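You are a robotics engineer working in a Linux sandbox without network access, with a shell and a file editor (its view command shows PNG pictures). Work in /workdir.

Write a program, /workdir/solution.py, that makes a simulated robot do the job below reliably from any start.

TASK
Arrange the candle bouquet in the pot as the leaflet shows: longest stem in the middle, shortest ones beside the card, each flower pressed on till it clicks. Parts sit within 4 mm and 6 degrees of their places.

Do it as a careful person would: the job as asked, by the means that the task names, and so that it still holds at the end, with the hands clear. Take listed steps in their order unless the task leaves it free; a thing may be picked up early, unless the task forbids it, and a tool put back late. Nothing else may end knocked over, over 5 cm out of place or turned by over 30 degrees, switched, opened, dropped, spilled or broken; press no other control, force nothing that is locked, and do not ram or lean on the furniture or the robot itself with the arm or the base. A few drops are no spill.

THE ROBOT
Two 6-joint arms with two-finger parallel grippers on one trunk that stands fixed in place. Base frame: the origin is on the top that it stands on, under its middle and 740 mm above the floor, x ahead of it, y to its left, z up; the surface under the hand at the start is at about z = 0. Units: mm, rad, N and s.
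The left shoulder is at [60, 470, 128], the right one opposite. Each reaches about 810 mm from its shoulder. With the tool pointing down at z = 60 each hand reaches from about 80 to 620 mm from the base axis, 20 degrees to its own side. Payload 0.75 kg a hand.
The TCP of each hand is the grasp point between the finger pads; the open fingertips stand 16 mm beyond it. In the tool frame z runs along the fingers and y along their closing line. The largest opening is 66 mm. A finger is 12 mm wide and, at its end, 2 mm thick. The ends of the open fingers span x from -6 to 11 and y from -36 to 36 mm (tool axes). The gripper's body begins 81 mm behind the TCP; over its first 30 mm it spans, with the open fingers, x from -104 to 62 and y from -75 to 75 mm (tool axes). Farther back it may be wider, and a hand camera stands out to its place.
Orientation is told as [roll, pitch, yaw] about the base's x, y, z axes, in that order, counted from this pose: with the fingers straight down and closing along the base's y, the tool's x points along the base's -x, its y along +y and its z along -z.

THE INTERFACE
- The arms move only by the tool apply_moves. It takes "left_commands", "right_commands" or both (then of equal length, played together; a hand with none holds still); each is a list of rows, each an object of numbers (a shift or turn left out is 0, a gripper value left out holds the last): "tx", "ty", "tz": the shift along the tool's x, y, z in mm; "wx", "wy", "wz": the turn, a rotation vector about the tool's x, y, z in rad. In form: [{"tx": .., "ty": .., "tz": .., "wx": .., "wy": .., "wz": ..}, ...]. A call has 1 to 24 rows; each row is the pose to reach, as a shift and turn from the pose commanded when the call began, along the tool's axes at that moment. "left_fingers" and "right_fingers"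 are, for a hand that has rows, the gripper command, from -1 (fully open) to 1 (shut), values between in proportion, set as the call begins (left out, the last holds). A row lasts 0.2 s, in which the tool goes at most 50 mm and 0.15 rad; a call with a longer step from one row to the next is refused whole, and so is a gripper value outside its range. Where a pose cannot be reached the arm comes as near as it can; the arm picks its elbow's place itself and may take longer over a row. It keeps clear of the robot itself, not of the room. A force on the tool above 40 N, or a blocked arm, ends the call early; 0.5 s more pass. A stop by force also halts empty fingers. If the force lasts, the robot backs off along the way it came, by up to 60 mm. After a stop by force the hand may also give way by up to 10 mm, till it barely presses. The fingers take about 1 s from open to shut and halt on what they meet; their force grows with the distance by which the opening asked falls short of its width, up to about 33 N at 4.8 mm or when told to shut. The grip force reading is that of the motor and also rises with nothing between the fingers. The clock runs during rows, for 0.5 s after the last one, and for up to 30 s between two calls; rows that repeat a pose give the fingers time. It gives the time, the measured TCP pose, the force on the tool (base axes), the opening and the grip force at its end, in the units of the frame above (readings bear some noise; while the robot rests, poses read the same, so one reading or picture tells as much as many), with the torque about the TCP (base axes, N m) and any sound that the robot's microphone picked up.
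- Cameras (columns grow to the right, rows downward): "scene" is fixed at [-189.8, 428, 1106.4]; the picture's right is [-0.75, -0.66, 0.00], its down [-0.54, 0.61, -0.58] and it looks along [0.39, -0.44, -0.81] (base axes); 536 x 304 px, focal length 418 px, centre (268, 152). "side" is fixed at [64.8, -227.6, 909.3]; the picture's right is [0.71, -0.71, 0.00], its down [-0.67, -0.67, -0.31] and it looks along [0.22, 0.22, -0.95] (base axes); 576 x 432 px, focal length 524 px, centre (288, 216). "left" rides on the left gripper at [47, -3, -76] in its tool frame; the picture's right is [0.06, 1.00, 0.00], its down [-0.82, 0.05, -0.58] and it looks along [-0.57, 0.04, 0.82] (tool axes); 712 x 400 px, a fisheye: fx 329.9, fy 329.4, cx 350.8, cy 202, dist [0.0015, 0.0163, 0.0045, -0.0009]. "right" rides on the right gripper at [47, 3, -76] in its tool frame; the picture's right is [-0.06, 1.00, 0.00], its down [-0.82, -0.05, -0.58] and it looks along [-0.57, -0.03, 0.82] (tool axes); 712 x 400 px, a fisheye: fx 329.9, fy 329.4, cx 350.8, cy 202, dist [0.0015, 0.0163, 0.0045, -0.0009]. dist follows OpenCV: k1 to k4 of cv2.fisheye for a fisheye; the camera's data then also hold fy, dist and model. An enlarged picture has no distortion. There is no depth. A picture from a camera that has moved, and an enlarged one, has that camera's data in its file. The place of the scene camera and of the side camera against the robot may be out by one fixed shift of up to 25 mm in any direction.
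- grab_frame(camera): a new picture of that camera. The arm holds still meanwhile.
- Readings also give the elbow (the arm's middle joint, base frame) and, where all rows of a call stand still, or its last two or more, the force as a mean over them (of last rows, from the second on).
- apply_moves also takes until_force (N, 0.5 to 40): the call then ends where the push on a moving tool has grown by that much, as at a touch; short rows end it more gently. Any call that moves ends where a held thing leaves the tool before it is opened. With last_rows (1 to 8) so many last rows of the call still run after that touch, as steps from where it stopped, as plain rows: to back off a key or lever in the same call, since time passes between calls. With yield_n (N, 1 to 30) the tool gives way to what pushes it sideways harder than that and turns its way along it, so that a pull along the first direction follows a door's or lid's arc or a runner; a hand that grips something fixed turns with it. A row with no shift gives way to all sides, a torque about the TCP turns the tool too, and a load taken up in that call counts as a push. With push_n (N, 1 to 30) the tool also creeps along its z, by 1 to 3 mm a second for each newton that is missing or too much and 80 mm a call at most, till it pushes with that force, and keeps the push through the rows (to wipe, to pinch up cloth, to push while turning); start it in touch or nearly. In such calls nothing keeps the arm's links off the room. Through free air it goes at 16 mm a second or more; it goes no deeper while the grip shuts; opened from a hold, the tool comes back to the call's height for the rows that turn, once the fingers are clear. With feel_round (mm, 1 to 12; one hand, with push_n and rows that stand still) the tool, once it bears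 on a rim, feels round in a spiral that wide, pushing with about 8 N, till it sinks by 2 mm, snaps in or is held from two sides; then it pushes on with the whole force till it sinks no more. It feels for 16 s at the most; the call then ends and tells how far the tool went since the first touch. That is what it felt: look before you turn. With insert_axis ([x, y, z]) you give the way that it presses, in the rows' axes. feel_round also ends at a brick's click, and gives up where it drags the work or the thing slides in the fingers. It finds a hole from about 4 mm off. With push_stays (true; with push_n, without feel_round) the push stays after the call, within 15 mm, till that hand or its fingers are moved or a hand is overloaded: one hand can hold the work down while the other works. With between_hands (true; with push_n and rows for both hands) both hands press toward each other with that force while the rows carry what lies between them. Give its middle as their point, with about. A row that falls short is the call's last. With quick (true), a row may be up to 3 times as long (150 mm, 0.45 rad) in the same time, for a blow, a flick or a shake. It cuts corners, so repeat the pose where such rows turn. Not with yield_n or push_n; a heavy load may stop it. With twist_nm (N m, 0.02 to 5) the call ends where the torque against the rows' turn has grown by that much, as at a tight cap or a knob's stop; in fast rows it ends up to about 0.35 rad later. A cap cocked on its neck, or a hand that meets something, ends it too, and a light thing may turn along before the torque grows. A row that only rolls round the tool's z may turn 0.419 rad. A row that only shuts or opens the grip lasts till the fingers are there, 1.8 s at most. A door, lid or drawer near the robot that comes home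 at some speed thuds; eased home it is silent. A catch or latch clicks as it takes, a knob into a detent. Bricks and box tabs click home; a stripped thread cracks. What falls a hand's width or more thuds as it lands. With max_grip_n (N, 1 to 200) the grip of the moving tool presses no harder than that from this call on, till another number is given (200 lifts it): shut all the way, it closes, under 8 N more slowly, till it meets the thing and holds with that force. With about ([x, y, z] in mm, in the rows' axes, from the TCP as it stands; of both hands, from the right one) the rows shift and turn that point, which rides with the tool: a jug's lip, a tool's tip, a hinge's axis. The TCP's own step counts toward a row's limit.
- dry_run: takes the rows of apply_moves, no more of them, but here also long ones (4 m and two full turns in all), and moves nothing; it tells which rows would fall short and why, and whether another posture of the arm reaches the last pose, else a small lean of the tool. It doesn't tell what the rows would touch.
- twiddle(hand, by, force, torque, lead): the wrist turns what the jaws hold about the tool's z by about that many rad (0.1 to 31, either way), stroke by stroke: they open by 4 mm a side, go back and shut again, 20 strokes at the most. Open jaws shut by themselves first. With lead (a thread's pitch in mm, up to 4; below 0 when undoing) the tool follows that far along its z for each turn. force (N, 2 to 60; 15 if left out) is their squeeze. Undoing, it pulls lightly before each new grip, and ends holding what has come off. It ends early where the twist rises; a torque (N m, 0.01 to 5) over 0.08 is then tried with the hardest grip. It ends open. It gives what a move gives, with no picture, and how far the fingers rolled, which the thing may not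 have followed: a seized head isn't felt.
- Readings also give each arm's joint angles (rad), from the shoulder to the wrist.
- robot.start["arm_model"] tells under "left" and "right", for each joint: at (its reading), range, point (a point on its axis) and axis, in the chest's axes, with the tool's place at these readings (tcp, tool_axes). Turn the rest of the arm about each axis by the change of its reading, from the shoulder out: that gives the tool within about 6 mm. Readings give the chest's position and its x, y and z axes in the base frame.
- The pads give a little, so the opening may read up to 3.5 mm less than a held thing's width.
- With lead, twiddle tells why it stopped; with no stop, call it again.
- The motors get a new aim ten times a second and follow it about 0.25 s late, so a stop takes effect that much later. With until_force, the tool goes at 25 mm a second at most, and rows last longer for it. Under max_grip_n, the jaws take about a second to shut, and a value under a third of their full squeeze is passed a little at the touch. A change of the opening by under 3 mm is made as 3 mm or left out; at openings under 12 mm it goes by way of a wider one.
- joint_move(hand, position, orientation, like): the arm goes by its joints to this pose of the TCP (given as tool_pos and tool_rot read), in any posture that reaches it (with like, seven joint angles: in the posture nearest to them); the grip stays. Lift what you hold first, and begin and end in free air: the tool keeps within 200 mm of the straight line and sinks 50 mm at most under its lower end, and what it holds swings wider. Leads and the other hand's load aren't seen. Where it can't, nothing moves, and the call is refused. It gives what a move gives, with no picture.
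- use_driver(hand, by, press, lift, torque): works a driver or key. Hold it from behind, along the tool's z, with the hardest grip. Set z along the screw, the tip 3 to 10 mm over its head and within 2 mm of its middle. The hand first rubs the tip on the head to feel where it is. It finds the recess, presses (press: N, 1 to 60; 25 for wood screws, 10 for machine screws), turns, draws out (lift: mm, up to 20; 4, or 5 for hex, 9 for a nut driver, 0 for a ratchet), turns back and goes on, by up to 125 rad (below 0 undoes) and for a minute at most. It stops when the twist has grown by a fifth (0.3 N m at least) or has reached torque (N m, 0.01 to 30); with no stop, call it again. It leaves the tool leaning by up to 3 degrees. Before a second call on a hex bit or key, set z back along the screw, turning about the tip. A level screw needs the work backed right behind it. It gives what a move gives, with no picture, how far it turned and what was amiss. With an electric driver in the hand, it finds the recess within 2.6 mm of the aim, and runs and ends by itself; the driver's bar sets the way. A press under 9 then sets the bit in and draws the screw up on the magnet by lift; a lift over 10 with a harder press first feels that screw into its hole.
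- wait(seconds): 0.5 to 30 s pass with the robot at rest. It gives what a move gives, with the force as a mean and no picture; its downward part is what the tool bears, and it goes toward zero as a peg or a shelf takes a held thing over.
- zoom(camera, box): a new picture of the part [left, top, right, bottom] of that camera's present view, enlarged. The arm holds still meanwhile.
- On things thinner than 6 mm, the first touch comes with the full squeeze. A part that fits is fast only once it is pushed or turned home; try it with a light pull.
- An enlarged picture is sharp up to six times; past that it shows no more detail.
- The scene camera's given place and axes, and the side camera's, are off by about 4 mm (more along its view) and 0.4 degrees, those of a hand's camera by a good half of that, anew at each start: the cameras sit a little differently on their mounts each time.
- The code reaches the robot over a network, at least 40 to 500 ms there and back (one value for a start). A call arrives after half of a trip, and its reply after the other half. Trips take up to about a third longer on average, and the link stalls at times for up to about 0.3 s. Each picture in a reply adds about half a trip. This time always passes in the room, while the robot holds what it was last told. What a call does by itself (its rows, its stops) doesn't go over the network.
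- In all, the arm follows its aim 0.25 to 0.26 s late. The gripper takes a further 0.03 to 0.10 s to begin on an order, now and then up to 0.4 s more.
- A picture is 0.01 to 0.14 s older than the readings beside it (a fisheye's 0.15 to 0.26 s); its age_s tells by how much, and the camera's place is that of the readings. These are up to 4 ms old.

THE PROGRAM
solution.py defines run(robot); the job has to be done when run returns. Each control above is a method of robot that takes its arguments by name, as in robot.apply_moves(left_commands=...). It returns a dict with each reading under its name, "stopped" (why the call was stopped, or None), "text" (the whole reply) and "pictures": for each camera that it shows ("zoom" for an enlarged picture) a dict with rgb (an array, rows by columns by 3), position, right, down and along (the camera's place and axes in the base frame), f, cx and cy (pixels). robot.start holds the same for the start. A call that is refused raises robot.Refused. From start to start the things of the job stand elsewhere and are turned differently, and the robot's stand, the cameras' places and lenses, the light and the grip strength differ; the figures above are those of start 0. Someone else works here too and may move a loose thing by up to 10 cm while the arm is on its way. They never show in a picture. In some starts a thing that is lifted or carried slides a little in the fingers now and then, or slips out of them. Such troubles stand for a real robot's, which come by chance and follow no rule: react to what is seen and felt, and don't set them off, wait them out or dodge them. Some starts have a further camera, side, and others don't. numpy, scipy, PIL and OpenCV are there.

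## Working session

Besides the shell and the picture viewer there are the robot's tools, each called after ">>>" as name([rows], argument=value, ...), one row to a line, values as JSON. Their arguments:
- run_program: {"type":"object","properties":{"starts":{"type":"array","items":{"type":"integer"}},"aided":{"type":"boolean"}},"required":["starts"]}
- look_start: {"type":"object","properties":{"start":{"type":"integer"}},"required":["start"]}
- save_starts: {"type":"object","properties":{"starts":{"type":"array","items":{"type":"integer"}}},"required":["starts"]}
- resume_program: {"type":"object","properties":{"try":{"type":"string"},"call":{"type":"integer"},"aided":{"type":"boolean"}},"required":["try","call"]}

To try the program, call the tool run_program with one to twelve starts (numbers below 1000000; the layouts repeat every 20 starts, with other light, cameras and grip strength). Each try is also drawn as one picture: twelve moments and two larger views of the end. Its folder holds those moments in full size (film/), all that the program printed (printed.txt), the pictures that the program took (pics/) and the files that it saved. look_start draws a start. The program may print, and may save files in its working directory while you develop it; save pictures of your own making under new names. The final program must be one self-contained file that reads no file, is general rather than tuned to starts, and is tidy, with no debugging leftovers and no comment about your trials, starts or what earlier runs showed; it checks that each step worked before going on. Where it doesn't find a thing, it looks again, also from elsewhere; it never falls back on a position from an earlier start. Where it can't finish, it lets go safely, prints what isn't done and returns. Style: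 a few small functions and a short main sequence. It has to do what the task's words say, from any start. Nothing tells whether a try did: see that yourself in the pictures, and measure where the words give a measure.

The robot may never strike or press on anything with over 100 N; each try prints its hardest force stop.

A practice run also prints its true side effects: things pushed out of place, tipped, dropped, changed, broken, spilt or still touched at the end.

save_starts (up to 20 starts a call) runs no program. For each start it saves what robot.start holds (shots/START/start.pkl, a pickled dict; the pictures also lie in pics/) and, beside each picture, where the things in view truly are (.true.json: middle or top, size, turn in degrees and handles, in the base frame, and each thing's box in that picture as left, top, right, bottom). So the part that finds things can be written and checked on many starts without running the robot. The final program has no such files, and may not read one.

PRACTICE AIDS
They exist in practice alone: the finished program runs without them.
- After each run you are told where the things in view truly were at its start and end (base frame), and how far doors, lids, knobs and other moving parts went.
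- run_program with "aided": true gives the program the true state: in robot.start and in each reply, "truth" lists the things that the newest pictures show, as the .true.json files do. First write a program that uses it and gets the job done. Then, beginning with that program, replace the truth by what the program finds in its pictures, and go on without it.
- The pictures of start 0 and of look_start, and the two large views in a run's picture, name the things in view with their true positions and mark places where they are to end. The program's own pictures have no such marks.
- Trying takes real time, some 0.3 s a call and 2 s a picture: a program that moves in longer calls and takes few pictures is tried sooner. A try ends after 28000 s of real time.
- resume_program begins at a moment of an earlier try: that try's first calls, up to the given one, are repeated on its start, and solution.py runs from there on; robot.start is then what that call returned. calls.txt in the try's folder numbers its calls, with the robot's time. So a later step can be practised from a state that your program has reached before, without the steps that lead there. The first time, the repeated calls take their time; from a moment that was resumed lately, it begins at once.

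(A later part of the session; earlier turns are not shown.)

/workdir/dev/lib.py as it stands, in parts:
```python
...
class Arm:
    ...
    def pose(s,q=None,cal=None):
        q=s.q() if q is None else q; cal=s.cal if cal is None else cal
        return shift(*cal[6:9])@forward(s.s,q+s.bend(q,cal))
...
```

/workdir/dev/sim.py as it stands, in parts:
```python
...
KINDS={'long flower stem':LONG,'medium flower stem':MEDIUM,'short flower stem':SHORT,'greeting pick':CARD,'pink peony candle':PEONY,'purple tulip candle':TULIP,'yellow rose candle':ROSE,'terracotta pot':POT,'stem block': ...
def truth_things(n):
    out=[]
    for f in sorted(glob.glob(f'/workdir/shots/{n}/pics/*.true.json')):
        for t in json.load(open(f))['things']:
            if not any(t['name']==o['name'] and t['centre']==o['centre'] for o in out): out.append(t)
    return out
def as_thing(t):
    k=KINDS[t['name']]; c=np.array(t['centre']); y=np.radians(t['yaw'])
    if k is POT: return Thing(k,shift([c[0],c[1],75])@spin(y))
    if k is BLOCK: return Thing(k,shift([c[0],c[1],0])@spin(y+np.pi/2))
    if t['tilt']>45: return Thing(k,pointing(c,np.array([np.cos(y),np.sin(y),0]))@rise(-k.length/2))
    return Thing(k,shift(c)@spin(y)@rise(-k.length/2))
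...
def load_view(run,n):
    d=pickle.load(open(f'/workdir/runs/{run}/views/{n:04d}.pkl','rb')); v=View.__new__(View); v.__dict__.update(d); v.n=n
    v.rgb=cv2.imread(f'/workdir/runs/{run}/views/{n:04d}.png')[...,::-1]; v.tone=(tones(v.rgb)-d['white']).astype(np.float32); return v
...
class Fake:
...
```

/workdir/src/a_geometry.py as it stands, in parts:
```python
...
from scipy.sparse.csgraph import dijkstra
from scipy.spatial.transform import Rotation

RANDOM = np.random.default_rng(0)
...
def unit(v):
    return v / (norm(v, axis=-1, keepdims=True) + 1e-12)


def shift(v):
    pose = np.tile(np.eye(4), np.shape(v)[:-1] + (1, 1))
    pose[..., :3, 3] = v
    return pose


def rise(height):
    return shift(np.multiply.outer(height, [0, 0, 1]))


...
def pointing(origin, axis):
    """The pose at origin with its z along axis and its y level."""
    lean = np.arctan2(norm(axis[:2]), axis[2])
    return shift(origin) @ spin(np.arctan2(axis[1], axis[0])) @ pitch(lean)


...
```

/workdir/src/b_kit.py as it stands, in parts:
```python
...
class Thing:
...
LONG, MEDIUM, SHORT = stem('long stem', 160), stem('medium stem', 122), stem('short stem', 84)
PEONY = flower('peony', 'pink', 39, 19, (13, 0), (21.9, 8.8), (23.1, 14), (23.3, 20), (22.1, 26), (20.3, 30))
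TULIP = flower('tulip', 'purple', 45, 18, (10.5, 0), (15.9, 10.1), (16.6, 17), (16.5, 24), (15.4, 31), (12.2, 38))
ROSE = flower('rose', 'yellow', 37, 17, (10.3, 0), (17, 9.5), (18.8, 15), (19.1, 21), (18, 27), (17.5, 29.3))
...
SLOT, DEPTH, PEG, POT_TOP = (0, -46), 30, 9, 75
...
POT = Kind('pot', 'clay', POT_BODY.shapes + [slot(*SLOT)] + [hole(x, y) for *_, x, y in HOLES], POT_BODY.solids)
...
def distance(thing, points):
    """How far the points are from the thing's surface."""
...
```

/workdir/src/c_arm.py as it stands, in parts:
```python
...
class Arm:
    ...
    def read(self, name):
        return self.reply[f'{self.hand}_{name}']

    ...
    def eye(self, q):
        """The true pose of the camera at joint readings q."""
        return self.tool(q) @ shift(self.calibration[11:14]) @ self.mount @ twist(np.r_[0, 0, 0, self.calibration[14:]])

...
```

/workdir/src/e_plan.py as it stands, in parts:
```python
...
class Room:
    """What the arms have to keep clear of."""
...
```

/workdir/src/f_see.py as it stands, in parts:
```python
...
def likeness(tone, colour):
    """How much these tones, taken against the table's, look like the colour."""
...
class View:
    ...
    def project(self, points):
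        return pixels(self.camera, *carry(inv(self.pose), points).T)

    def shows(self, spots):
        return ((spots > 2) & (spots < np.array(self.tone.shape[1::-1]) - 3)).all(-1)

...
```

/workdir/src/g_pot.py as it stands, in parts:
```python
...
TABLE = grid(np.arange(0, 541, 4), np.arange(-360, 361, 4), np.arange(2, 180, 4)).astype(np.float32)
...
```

View /tmp/m.png

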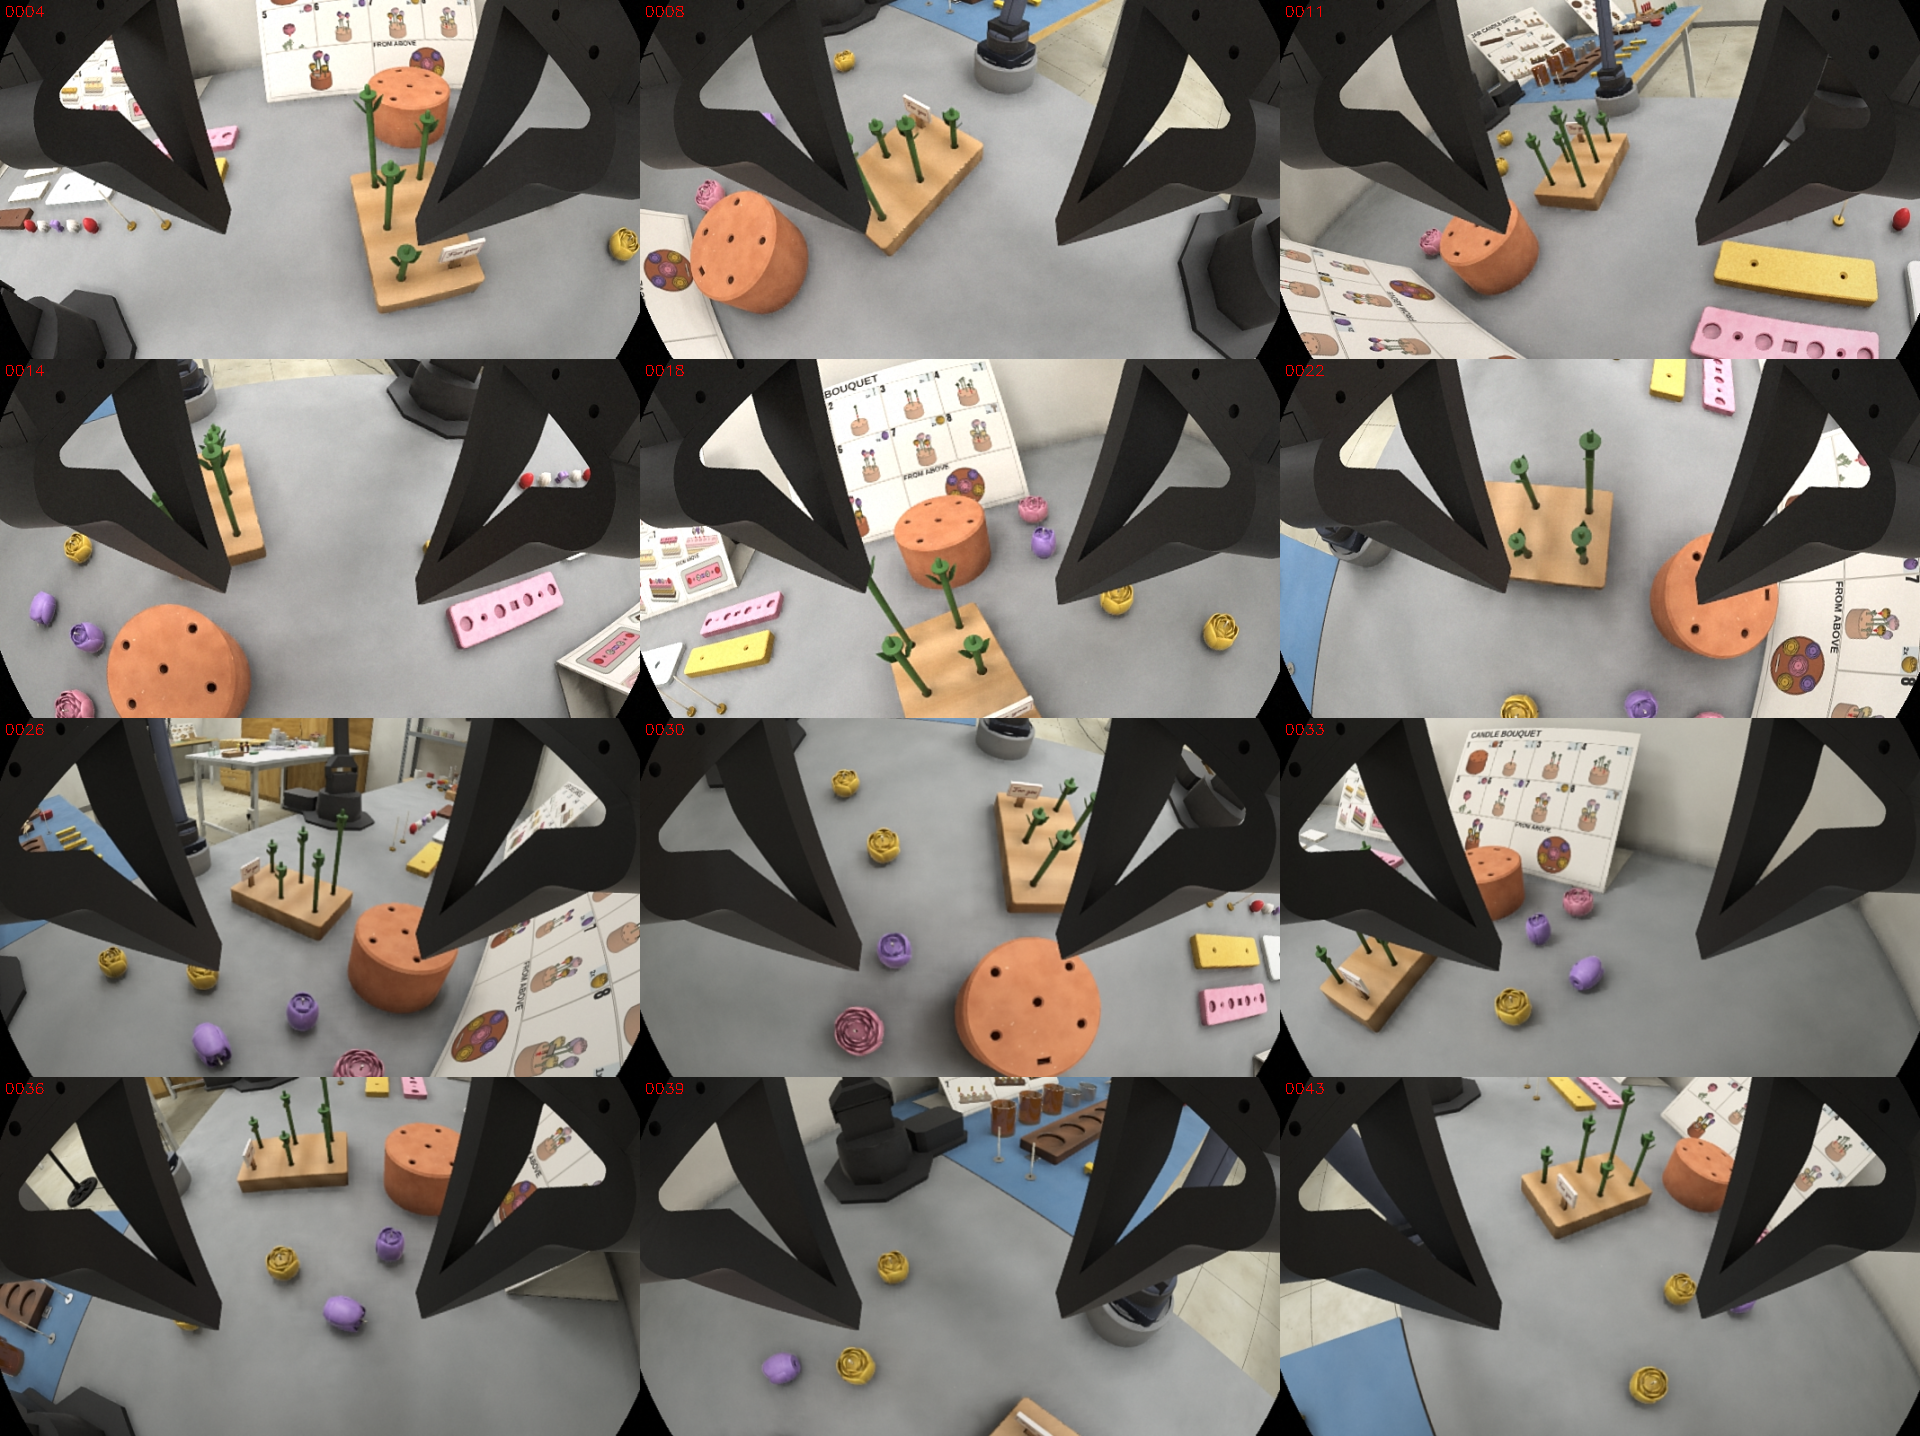

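```bash
cd /workdir && cat > src/h_survey.py <<'E'
# ---------------------------------------------------------------- finding the parts

def hulls(room, views):
    """For each colour, the cells over the table that most views show in it, placed things left out."""
    cells, colours = TABLE.reshape(-1, 3), ('green', 'pink', 'purple', 'yellow', 'wood', 'white')
    votes = np.zeros((len(cells), len(colours)), np.int8)
    for view in views:
        least = view.tone[..., 2] - norm(view.tone[..., :2], axis=-1)
        bright = (ndimage.white_tophat(least, 25) > .2) & (likeness(view.tone, 'white') > 1.3)
        masks = [likeness(view.tone, colour) > .6 for colour in colours[:-1]] + [bright]
        seen = np.dstack([cv2.dilate(mask.astype(np.uint8), np.ones((3, 3))) for mask in masks]) > 0
        dark, clay = (likeness(view.tone, colour) > .5 for colour in ('dark', 'clay'))
        ballots = np.where(seen, 2, np.where(np.array([dark, dark | clay])[..., None], 0, -3)).astype(np.int8)
        for part in np.array_split(np.arange(len(cells)), 8):
            spots = view.project(cells[part])
            part, (u, v) = part[view.shows(spots)], spots[view.shows(spots)].round().astype(int).T
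            votes[part] += ballots[(cells[part, 2] < POT_TOP).astype(int), v, u]
    found = {}
    for colour, count in zip(colours, votes.T):
        points = cells[count > 4].astype(float)
        for thing in [room.pot] + room.placed:
            points = points[distance(thing, points) > (2 if thing is room.pot else 10)]
        found[colour] = points
    return found


def clusters(points, least):
    """The groups of adjoining cells, largest first."""
    cells, mask = tuple(((points - TABLE[0, 0, 0]) / 4).round().astype(int).T), np.zeros(TABLE.shape[:3], bool)
    mask[cells] = True
    labels = ndimage.label(mask, np.ones((3, 3, 3)))[0][cells]
    sizes = np.bincount(labels)
    return [points[labels == i] for i in np.argsort(-sizes) if sizes[i] >= least]


def find_flowers(kind, points):
    flowers = []
    for group in clusters(points, 150):
        while len(group) > 150 and np.ptp(group, axis=0).max() < 110:
            middle = group[np.argmax((cdist(group[::5], group) < 18).sum(1)) * 5]
            for _ in range(4):
                middle = group[norm(group - middle, axis=1) < 26].mean(0)
            flowers.append(Thing(kind, shift(middle) @ rise(-kind.length / 2)))
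            group = group[norm(group - middle, axis=1) > 32]
    return flowers


def find_stems(points):
    """Straight rods in the green cells; one that stands is told by its top, one that lies by its length."""
    stems = []
    while len(points) > 30:
        a, b = points[RANDOM.integers(len(points), size=(2, 1500))]
        b[:500] = a[:500] + [0, 0, 1]
        along = ((points - a[:, None]) * unit(b - a)[:, None]).sum(-1)
        on = cdist(a, points) ** 2 - along ** 2 < 25
        best = np.argmax([len(np.unique(v[keep] // 6)) + .01 * keep.sum() for v, keep in zip(along, on)])
        rod = points[on[best]]
        axis = np.linalg.eigh(np.cov(rod.T))[1][:, -1]
        axis, middle = axis * np.copysign(1, axis[2]), rod.mean(0)
        along = (points - middle) @ axis
        off = norm(points - middle - np.outer(along, axis), axis=1)
        low, high = along[on[best]].min(), along[on[best]].max()
        if len(np.unique(along[on[best]] // 6)) < 7:
            break
        length = middle[2] + high * axis[2] - 8 if axis[2] > .95 else high - low
        kind = min((LONG, MEDIUM, SHORT), key=lambda kind: abs(kind.length - length))
        stems.append(Thing(kind, pointing(middle + high * axis, axis) @ rise(-kind.length)))
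        points = points[(off > 20) | (along < low - 15) | (along > high + 15)]
    return stems


E
sed -i 's/from scipy.spatial.transform/from scipy.spatial.distance import cdist\nfrom scipy.spatial.transform/' src/a_geometry.py
cat >> dev/sim.py <<'E'
def load_sweep(run,st,state='state2.pkl'):
    S=pickle.load(open(f'/workdir/runs/{run}/{state}','rb')); room=Room(Fake(st%20)); A={a.hand:a for a in room.arms}
    for h,a in A.items(): a.calibration=S['cal'][h]
    V=[load_view(run,n) for n in S['sweep']]
    for v in V:
        a=A[v.hand]; c=a.calibration; a.calibration=v.cal; fix=inv(a.eye(v.q)@v.offset)@v.pose; a.calibration=c   # the mount of that start
        v.pose=a.eye(v.q)@v.offset@fix
    room.pot=Thing(POT,S['pot']); return room,V
def plot_hulls(H,room):
    im=np.full((760,560+200,3),90,np.uint8); C=dict(green=(0,200,0),pink=(200,150,255),purple=(255,80,150),yellow=(0,220,255),wood=(60,110,160),white=(255,255,255))
    for c in ('wood','green','pink','purple','yellow','white'):
        for x,y,z in H[c]: cv2.rectangle(im,(int(x)-1,int(380-y)-1),(int(x)+2,int(380-y)+2),C[c],-1); cv2.rectangle(im,(int(560+z)-1,int(380-y)-1),(int(560+z)+2,int(380-y)+2),C[c],-1)
    cv2.circle(im,(int(room.pot.pose[0,3]),int(380-room.pot.pose[1,3])),62,(0,80,255),1); return im
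E
python3 - <<'E'
exec(open('dev/sim.py').read())
ims=[]
for st in (0,4,7,15):
    room,V=load_sweep(f'014_start{st}',st); t0=time.time(); H=hulls(room,V); print(st,time.time()-t0,{c:len(p) for c,p in H.items()}); ims.append(plot_hulls(H,room))
    T=[as_thing(t) for t in truth_things(st) if t['name'] in KINDS]; off=room.pot.middle-[t for t in T if t.kind is POT][0].middle
    F=find_stems(H['green'])+[f for k in (PEONY,TULIP,ROSE) for f in find_flowers(k,H[k.colour])]; print(time.time()-t0)
    for f in F:
        t=min((t for t in T if t.kind is f.kind),key=lambda t:norm(t.middle-f.middle)); print('  ',f.kind.name,f.middle,f.middle-t.middle-off,np.degrees(np.arccos(f.pose[2,2])).round(1))
    print([(len(g),g.mean(0),np.ptp(g,axis=0)) for g in clusters(H['white'],5)])
cv2.imwrite('/tmp/m.png',np.vstack([np.hstack(ims[:2]),np.hstack(ims[2:])]))
E
```

```text
0 1.7636473178863525 {'green': 530, 'pink': 1932, 'purple': 1439, 'yellow': 4879, 'wood': 15316, 'white': 9155}
2.002800226211548
   long stem [401.  187.3  82. ] [-0.2 -0.7 -4. ] 1.1
   medium stem [403.1 130.   61.3] [ 0.9  1.  -5.7] 3.6
   medium stem [340.4 184.2  61. ] [-0.9  0.2 -6. ] 0.5
   short stem [343.9 128.4  44.2] [ 1.6  0.5 -3.8] 5.0
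   short stem [279.9 179.8  44.2] [-1.4 -2.2 -3.8] 5.0
   peony [ 399.7 -162.8   21.4] [0.5 0.2 1.4] 0.0
   peony [401.6 258.9  11.8] [  2.4 421.9  -8.2] 0.0
   tulip [ 316.7 -240.4   18. ] [ 4.5 -2.4  1. ] 0.0
   tulip [ 327.4 -140.9   20.8] [ 1.2 -0.9 -2.2] 0.0
   rose [258.1 -57.9  19.1] [ 0.9 -1.9  0.1] 0.0
   rose [154.4 -51.6  18.2] [ 1.2 -2.5 -0.8] 0.0
[(2486, array([399.5, 309.8,  17.9]), array([ 48., 116.,  48.])), (2238, array([ 511.6, -185.2,   53.4]), array([ 76., 184., 128.])), (1174, array([499.9, 346.2, 139.2]), array([ 76.,  64., 112.])), (749, array([511. ,  51.6,  87.5]), array([68., 96., 80.])), (546, array([533.4, -10.4, 160.4]), array([ 40., 152.,  64.])), (313, array([470.5,  24.1,  14.6]), array([24., 48., 44.])), (302, array([352.5, 325. , 117.1]), array([40., 84., 36.])), (280, array([404.9, 315.6, 147. ]), array([48., 32., 44.])), (200, array([347.7, 335.4, 165.7]), array([32., 52., 20.])), (87, array([281.5, 122.5,  64.4]), array([ 8., 44., 28.])), (67, array([281. , 349.9,  84.8]), array([20., 28., 20.])), (59, array([197.6, 325.8, 142.1]), array([20., 32., 20.])), (48, array([432.8, 344.6,  90.8]), array([12., 28., 24.])), (44, array([402.9, 243.5, 166.4]), array([24., 20., 32.])), (34, array([356.9, 331.9,  71.1]), array([12., 36., 20.])), (31, array([371.9, 280.3,  93.7]), array([12., 40.,  8.])), (31, array([ 537.3, -235.1,  123.5]), array([12., 32., 24.])), (28, array([ 529.4, -224.3,   84.7]), array([20., 28., 20.])), (24, array([356.3, 318.7,  61.3]), array([16., 36., 20.])), (22, array([508.2, -11.1,  95.1]), array([16., 16., 12.])), (19, array([522.5,  71.4, 139.7]), array([24., 16., 16.])), (16, array([306.5, 350.8,  52. ]), array([12., 20., 12.])), (15, array([ 539.2, -130.9,  145.5]), array([ 4., 20., 20.])), (15, array([320.5, 357.9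, 159.1]), array([ 8.,  8., 16.])), (15, array([387.2, 337.9,  71.3]), array([12., 32., 20.])), (13, array([532.9,  98.2, 174.9]), array([16.,  8.,  8.])), (13, array([   4.6, -231.4,  148.5]), array([12., 24.,  4.])), (13, array([355.7, 289.5, 174.9]), array([12., 20.,  8.])), (12, array([ 496.7, -193.7,  174.7]), array([12.,  4., 12.])), (11, array([450.9, 349.1, 131.1]), array([ 4., 20.,  8.])), (10, array([ 516. , -172.8,  173.2]), array([16.,  8., 12.])), (10, array([  17.2, -238.8,  133.6]), array([24., 12.,  8.])), (10, array([ 494. , -173.2,  116. ]), array([12.,  8.,  8.])), (8, array([515.5, -38. ,  94.5]), array([12.,  8.,  8.])), (7, array([333.1, 359.4,  89.4]), array([16.,  4., 12.])), (7, array([482.3, -46.9, 174.6]), array([12.,  8.,  8.])), (7, array([484.,  44.,  50.]), array([8., 0., 8.])), (6, array([534.7,   2. ,  66. ]), array([ 4., 12.,  8.])), (5, array([414.4, 261.6, 175.6]), array([8., 4., 8.])), (5, array([ 372.8, -163.2,  177.2]), array([ 8., 12.,  4.])), (5, array([506.4, -29.6, 177.2]), array([4., 4., 4.])), (5, array([456.8, -51.2, 177.2]), array([ 4., 12.,  4.])), (5, array([535.2,  88.8, 130. ]), array([12.,  4.,  8.])), (5, array([538.4, 132. , 153.2]), array([4., 0., 8.])), (5, array([444., 304., 122.]), array([ 0., 16.,  0.])), (5, array([ 540. , -105.6,  155.6]), array([ 0.,  4., 12.]))]
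4 1.860666275024414 {'green': 383, 'pink': 2085, 'purple': 1474, 'yellow': 3568, 'wood': 15180, 'white': 6998}
2.0741677284240723
   long stem [336.1 220.8  78.3] [ 0.1 -0.2 -7.7] 3.1
   medium stem [277.4 216.1  61.7] [ 0.4  3.1 -5.3] 6.8
   medium stem [340.4 163.   61. ] [-0.6 -0.1 -6. ] 1.0
   short stem [254.  180.9  77.5] [-28.   23.8  29.5] 85.8
   peony [ 367.6 -194.    18.4] [-2.4  1.  -1.6] 0.0
   peony [520.1 -52.   46.5] [150.1 142.9  26.5] 0.0
   peony [411.5 302.4  11. ] [ 41.5 497.3  -9. ] 0.0
   tulip [234.1  14.   17.8] [-2.9  2.9  0.8] 0.0
   tulip [ 306.3 -123.9   16.5] [-2.7 -0.9 -0.5] 0.0
   rose [328.4 339.8  17.8] [ 97.4 482.8  -1.2] 0.0
   rose [324.5 299.   18.5] [ 93.5 441.9  -0.5] 0.0
   rose [  47.2 -103.1   18.1] [ 0.2  2.9 -0.9] 0.0
   rose [ 228.9 -141.5   17.6] [-2.1  1.5 -1.4] 0.0
[(2364, array([409.2, 325.4,  24.2]), array([56., 96., 64.])), (876, array([532.7, 147.6, 103.5]), array([ 28., 112., 116.])), (454, array([465.6, 332.4, 153. ]), array([64., 56., 56.])), (424, array([509.2, 144.9, 164.6]), array([60., 72., 52.])), (390, array([508.7, 158.1,  20.6]), array([24., 72., 56.])), (303, array([318.3, 330.3, 143.1]), array([32., 68., 32.])), (292, array([353.7, 312.7,  89.7]), array([52., 72., 60.])), (225, array([531.6, -38.2,  72.2]), array([32., 68., 40.])), (219, array([530. ,  55.7, 160.1]), array([32., 68., 48.])), (166, array([497.2, -60.1,  16.2]), array([24., 68., 36.])), (136, array([532.6, -29.2, 168.7]), array([28., 32., 28.])), (96, array([535.8,   2.7,  93.4]), array([12., 56., 20.])), (79, array([493.9, -41.7, 171.1]), array([32., 32., 32.])), (69, array([ 533.7, -111.7,  163.9]), array([20., 20., 28.])), (64, array([221.1, 160.9,  62.6]), array([ 8., 52., 32.])), (61, array([416. , 257. , 139.7]), array([12., 16., 32.])),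 (47, array([430. , 259.3, 164.1]), array([36., 16., 16.])), (47, array([274.8, 332.1,  81.1]), array([20., 36., 20.])), (45, array([511.5, 254.5,   8.1]), array([16., 16., 16.])), (44, array([444. ,   2.9, 171.6]), array([16., 24., 12.])), (44, array([ 493.3, -154.6,    8.9]), array([12., 20., 20.])), (40, array([508.5,  79.4, 119.8]), array([20., 12., 20.])), (33, array([527.9, 178.8, 168.5]), array([12., 28., 24.])), (30, array([489.1, -22. , 124.7]), array([12., 24., 20.])), (30, array([ 48.7,  15.3, 152. ]), array([24., 12., 20.])), (25, array([359. , 357. , 115.1]), array([24., 12.,  8.])), (22, array([367.3, 354.2, 149.1]), array([24., 20.,  4.])), (20, array([446.8,  40. , 161.8]), array([ 4., 16., 12.])), (20, array([293.4, 354.6,  94.4]), array([ 8., 16., 12.])), (19, array([456.2, -76. ,  64.5]), array([ 8., 12., 20.])), (16, array([418.8, 231. , 174.5]), array([12., 20.,  8.])), (16, array([355. , 218.8, 117.5]), array([ 8.,  8., 16.])), (14, array([512.6,   2.6, 110.6]), array([ 8., 24., 12.])), (14, array([374.6, 282.6,  99.1]), array([12., 20., 16.])), (12, array([413.7, 348.3, 133. ]), array([ 8., 20., 12.])), (11, array([265.1, 356. ,  82.7]), array([16., 12.,  4.])), (11, array([398.9, 227.3, 175.8]), array([8., 8., 8.])), (10, array([393.2,  81.2, 176.8]), array([16., 16.,  4.])), (9, array([335.6, 198.7, 145.6]), array([ 4., 12.,  8.])), (9, array([ 538.7, -162.7,   75.3]), array([ 4.,  4., 12.])), (8, array([537., 214., 176.]), array([8., 4., 4.])), (8, array([232. ,  17.5,  19.5]), array([ 8.,  4., 12.])), (7, array([428.6,  92. , 177.4]), array([8., 8., 4.])), (7, array([121.1, 348. , 128.3]), array([4., 8., 4.])), (7, array([388.6,  63.4, 169.4]), array([4., 8., 8.])), (7, array([537.7,  -0.6, 164.3]), array([ 8., 12., 12.])), (6, array([538. ,  18.7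, 177.3]), array([ 8., 12.,  4.])), (6, array([500.7, -34. , 100. ]), array([ 8., 12.,  8.])), (6, array([484., 262., 178.]), array([8., 4., 0.])), (6, array([348. , 340.7, 118. ]), array([8., 8., 0.])), (5, array([ 540. , -159.2,   93.2]), array([0., 8., 8.])), (5, array([504. , 359.2, 137.2]), array([8., 4., 4.])), (5, array([356. , 204. , 115.6]), array([ 8.,  8., 12.]))]
7 1.8848824501037598 {'green': 513, 'pink': 3141, 'purple': 1438, 'yellow': 5438, 'wood': 15693, 'white': 7474}
2.1386992931365967
   long stem [424.7 186.3  82.4] [ 3.5 -3.7 -3.6] 3.5
   medium stem [428.3 129.1  65. ] [ 3.1 -2.9 -2. ] 1.3
   medium stem [367.  182.5  61.3] [ 5.8 -1.5 -5.7] 3.7
   short stem [368.2 126.7  48.1] [ 2.9 -1.3  0.1] 3.1
   short stem [304.4 179.9  44.1] [ 3.2  0.9 -3.9] 4.0
   peony [ 382.1 -162.5   20.6] [-2.1 -1.5  0.6] 0.0
   peony [ 497.4 -139.4   49. ] [113.2  21.6  29. ] 0.0
   tulip [ 368.9 -236.9   17.8] [-1.3  1.   0.8] 0.0
   tulip [ 207.2 -113.2   21.9] [-1.   0.8 -1.1] 0.0
   rose [ 143.4 -124.7   18.9] [-0.9  1.2 -0.1] 0.0
   rose [ 170.8 -204.8   19.2] [-1.4  2.2  0.2] 0.0
[(2498, array([403.6, 304.1,  17.3]), array([ 56., 132.,  52.])), (772, array([362.1, 314.5, 110.6]), array([68., 96., 52.])), (632, array([526.3, 101.2,  88.3]), array([52., 64., 80.])), (613, array([508.7, 349.1,  95.9]), array([ 52.,  48., 116.])), (454, array([523.9,  15. , 162. ]), array([64., 60., 36.])), (389, array([ 521.6, -123.6,   72.3]), array([44., 72., 64.])), (356, array([ 531.7, -132.3,  154.1]), array([ 32., 100.,  48.])), (252, array([531. ,  91.3, 163.2]), array([28., 60., 36.])), (158, array([535.6, 167.4,  35.7]), array([16., 36., 80.])), (119, array([500. , 164. ,  44.4]), array([28., 32., 72.])), (101, array([399.4, 307.1, 144.7]), array([28., 32., 20.])), (98, array([530.6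,  12.8, 128.8]), array([32., 28., 28.])), (72, array([ 477.4, -137. ,   14.4]), array([ 8., 60., 28.])), (64, array([526.9,  46.9,  69.4]), array([32., 16., 20.])), (62, array([348.5, 293.2, 161.9]), array([44., 52., 20.])), (57, array([325.1, 351.8, 142.1]), array([36., 32., 20.])), (50, array([493.6, 325.6, 148. ]), array([ 8., 56., 16.])), (50, array([526.5,  53.6,  10.3]), array([16., 20., 20.])), (47, array([330.8, 289. ,  77.1]), array([16., 36., 24.])), (47, array([307.5, 128.1,  63.4]), array([ 8., 44., 24.])), (47, array([428.9, 337.1,  62. ]), array([16., 28., 24.])), (39, array([482.6,  47.5,   9.9]), array([24., 16., 20.])), (38, array([510.8,  55.9,  56.5]), array([36., 12., 32.])), (36, array([492.6, 349.1, 166.7]), array([12., 28., 12.])), (32, array([ 427.8, -147.9,  169.8]), array([12., 12., 20.])), (24, array([488.3, -76. , 173.7]), array([24., 20., 12.])), (24, array([517.3, -76.2,  89. ]), array([16., 16., 16.])), (17, array([344.5, 312.9,  82.9]), array([16., 32., 16.])), (15, array([231.7, 334.7,  78. ]), array([ 8., 28., 12.])), (14, array([ 488.6, -198.6,  170.6]), array([12., 24., 16.])), (13, array([480. ,  85.2,  18.9]), array([ 8.,  8., 16.])), (12, array([502. , -92. , 158.7]), array([12.,  8., 12.])), (11, array([350.5, 306.9,  73.3]), array([ 8., 20.,  8.])), (10, array([537.2, -80. , 124. ]), array([12.,  8., 12.])), (10, array([ 468.4, -126.4,  174.8]), array([ 4., 16.,  8.])), (9, array([521.3, 175.1,   6.4]), array([ 4.,  4., 12.])), (9, array([492.4, 318.2, 170.9]), array([ 4., 16.,  8.])), (9, array([491.1, 120.9, 177.1]), array([8., 8., 4.])), (9, array([532.9, 129.8, 178. ]), array([16.,  4.,  0.])), (8, array([ 367. , -231. ,   23.5]), array([4., 8., 8.])), (8, array([411.5, 229.5, 157. ]), array([12., 12.,  4.])), (8, array([487.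 ,  79. ,  44.5]), array([ 4.,  8., 12.])), (8, array([523. , 122. , 138.5]), array([16.,  4.,  8.])), (5, array([513.6, 300.8,  93.2]), array([4., 8., 8.])), (5, array([ 536.8, -194.4,  128.4]), array([4., 4., 4.])), (5, array([453.6, 348. , 118.8]), array([4., 8., 4.])), (5, array([507.2,  68. ,  38.8]), array([8., 8., 4.])), (5, array([ 540. , -178.4,  129.2]), array([0., 4., 8.]))]
15 1.7422304153442383 {'green': 551, 'pink': 1725, 'purple': 1327, 'yellow': 3528, 'wood': 14902, 'white': 4815}
1.9896814823150635
   long stem [299.7  81.2  82. ] [ 2.1  1.1 -4. ] 3.5
   medium stem [240.6  72.7  65. ] [ 2.   1.6 -2. ] 0.9
   medium stem [307.2  20.5  61.4] [ 2.6 -1.6 -5.6] 3.9
   short stem [180.6  67.1  44.1] [ 2.   2.  -3.9] 4.2
   short stem [243.1  16.9  44.2] [-1.5  1.8 -3.8] 9.3
   peony [ 477.3 -145.    19.8] [-1.3 -0.1 -0.2] 0.0
   peony [453.3 299.8  11.9] [-25.4 444.7  -8.1] 0.0
   tulip [ 349.3 -209.2   17.6] [-3.3  1.7  0.6] 0.0
   tulip [ 394.6 -121.1   21.2] [-0.  -0.2 -1.8] 0.0
   rose [370.7 315.6  16.5] [100.  470.5  -2.5] 0.0
   rose [370.9 352.7  15.9] [100.3 507.6  -3.1] 0.0
   rose [366.1 281.4  30.1] [ 95.5 436.3  11.1] 0.0
   rose [ 166.2 -232.2   19.1] [-1.5  2.7  0.1] 0.0
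   rose [ 269.9 -154.    18.6] [-0.8  0.9 -0.4] 0.0
[(2661, array([455.4, 330.1,  31.9]), array([ 56.,  84., 116.])), (663, array([386.5, 326.1, 155.8]), array([48., 88., 52.])), (472, array([527.8,  89.8, 165. ]), array([36., 64., 36.])), (331, array([399. , 325.5, 116.7]), array([44., 72., 32.])), (120, array([532.7, 134.1,  93. ]), array([20., 40., 40.])), (79, array([  16.8, -238.3,  169.8]), array([40., 32., 16.])), (53, array([527.2,  25.2, 176.9]), array([40., 20.,  4.])), (50, array([184.3,  10. ,  67.2]), array([ 8., 44., 16.])), (43, array([403.5, 299.2, 109.3]), array([20., 36., 20.])), (23, array([528.9, 102.1, 123. ]), array([24.,  4., 12.])), (23, array([496.9, -78.6, 172.8]), array([24., 24., 16.])), (20, array([529.6, 169.2, 141.2]), array([12., 20., 20.])), (19, array([534.7, -12.8, 175.3]), array([16., 16.,  8.])), (18, array([487.3,  82. , 171.8]), array([16.,  8., 16.])), (17, array([458.4, 337.9, 112.8]), array([12., 20., 16.])), (14, array([462.9,  96. , 174.9]), array([16., 12.,  8.])), (14, array([530.3, 120. ,  86.6]), array([20.,  0., 12.])), (13, array([508.6,   0.6, 158.3]), array([16.,  8., 16.])), (12, array([424. , 284.3,  47.7]), array([ 0., 28., 12.])), (11, array([ 347.3, -206.2,   24.2]), array([ 8.,  4., 12.])), (10, array([531.2,  47.2, 177.6]), array([20.,  8.,  4.])), (10, array([189.2,  20. ,  54.4]), array([ 8., 16.,  8.])), (10, array([540. , -78.4,  25.6]), array([ 0., 12., 12.])), (9, array([422.7, 312.4,  50.4]), array([ 4., 16.,  8.])), (9, array([538.2, 167.1, 161.1]), array([ 4., 12.,  8.])), (8, array([490.,   5., 176.]), array([12.,  8.,  4.])), (5, array([ 6.4, 36.8, 82.8]), array([12.,  4.,  8.])), (5, array([  36. , -138.4,  168.4]), array([16., 12., 12.])), (5, array([452. , 332. , 173.2]), array([0., 8., 8.])), (5, array([520.8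, -92.8, 177.2]), array([ 4., 12.,  4.])), (5, array([414.4,  12. , 150. ]), array([4., 8., 8.]))]
```

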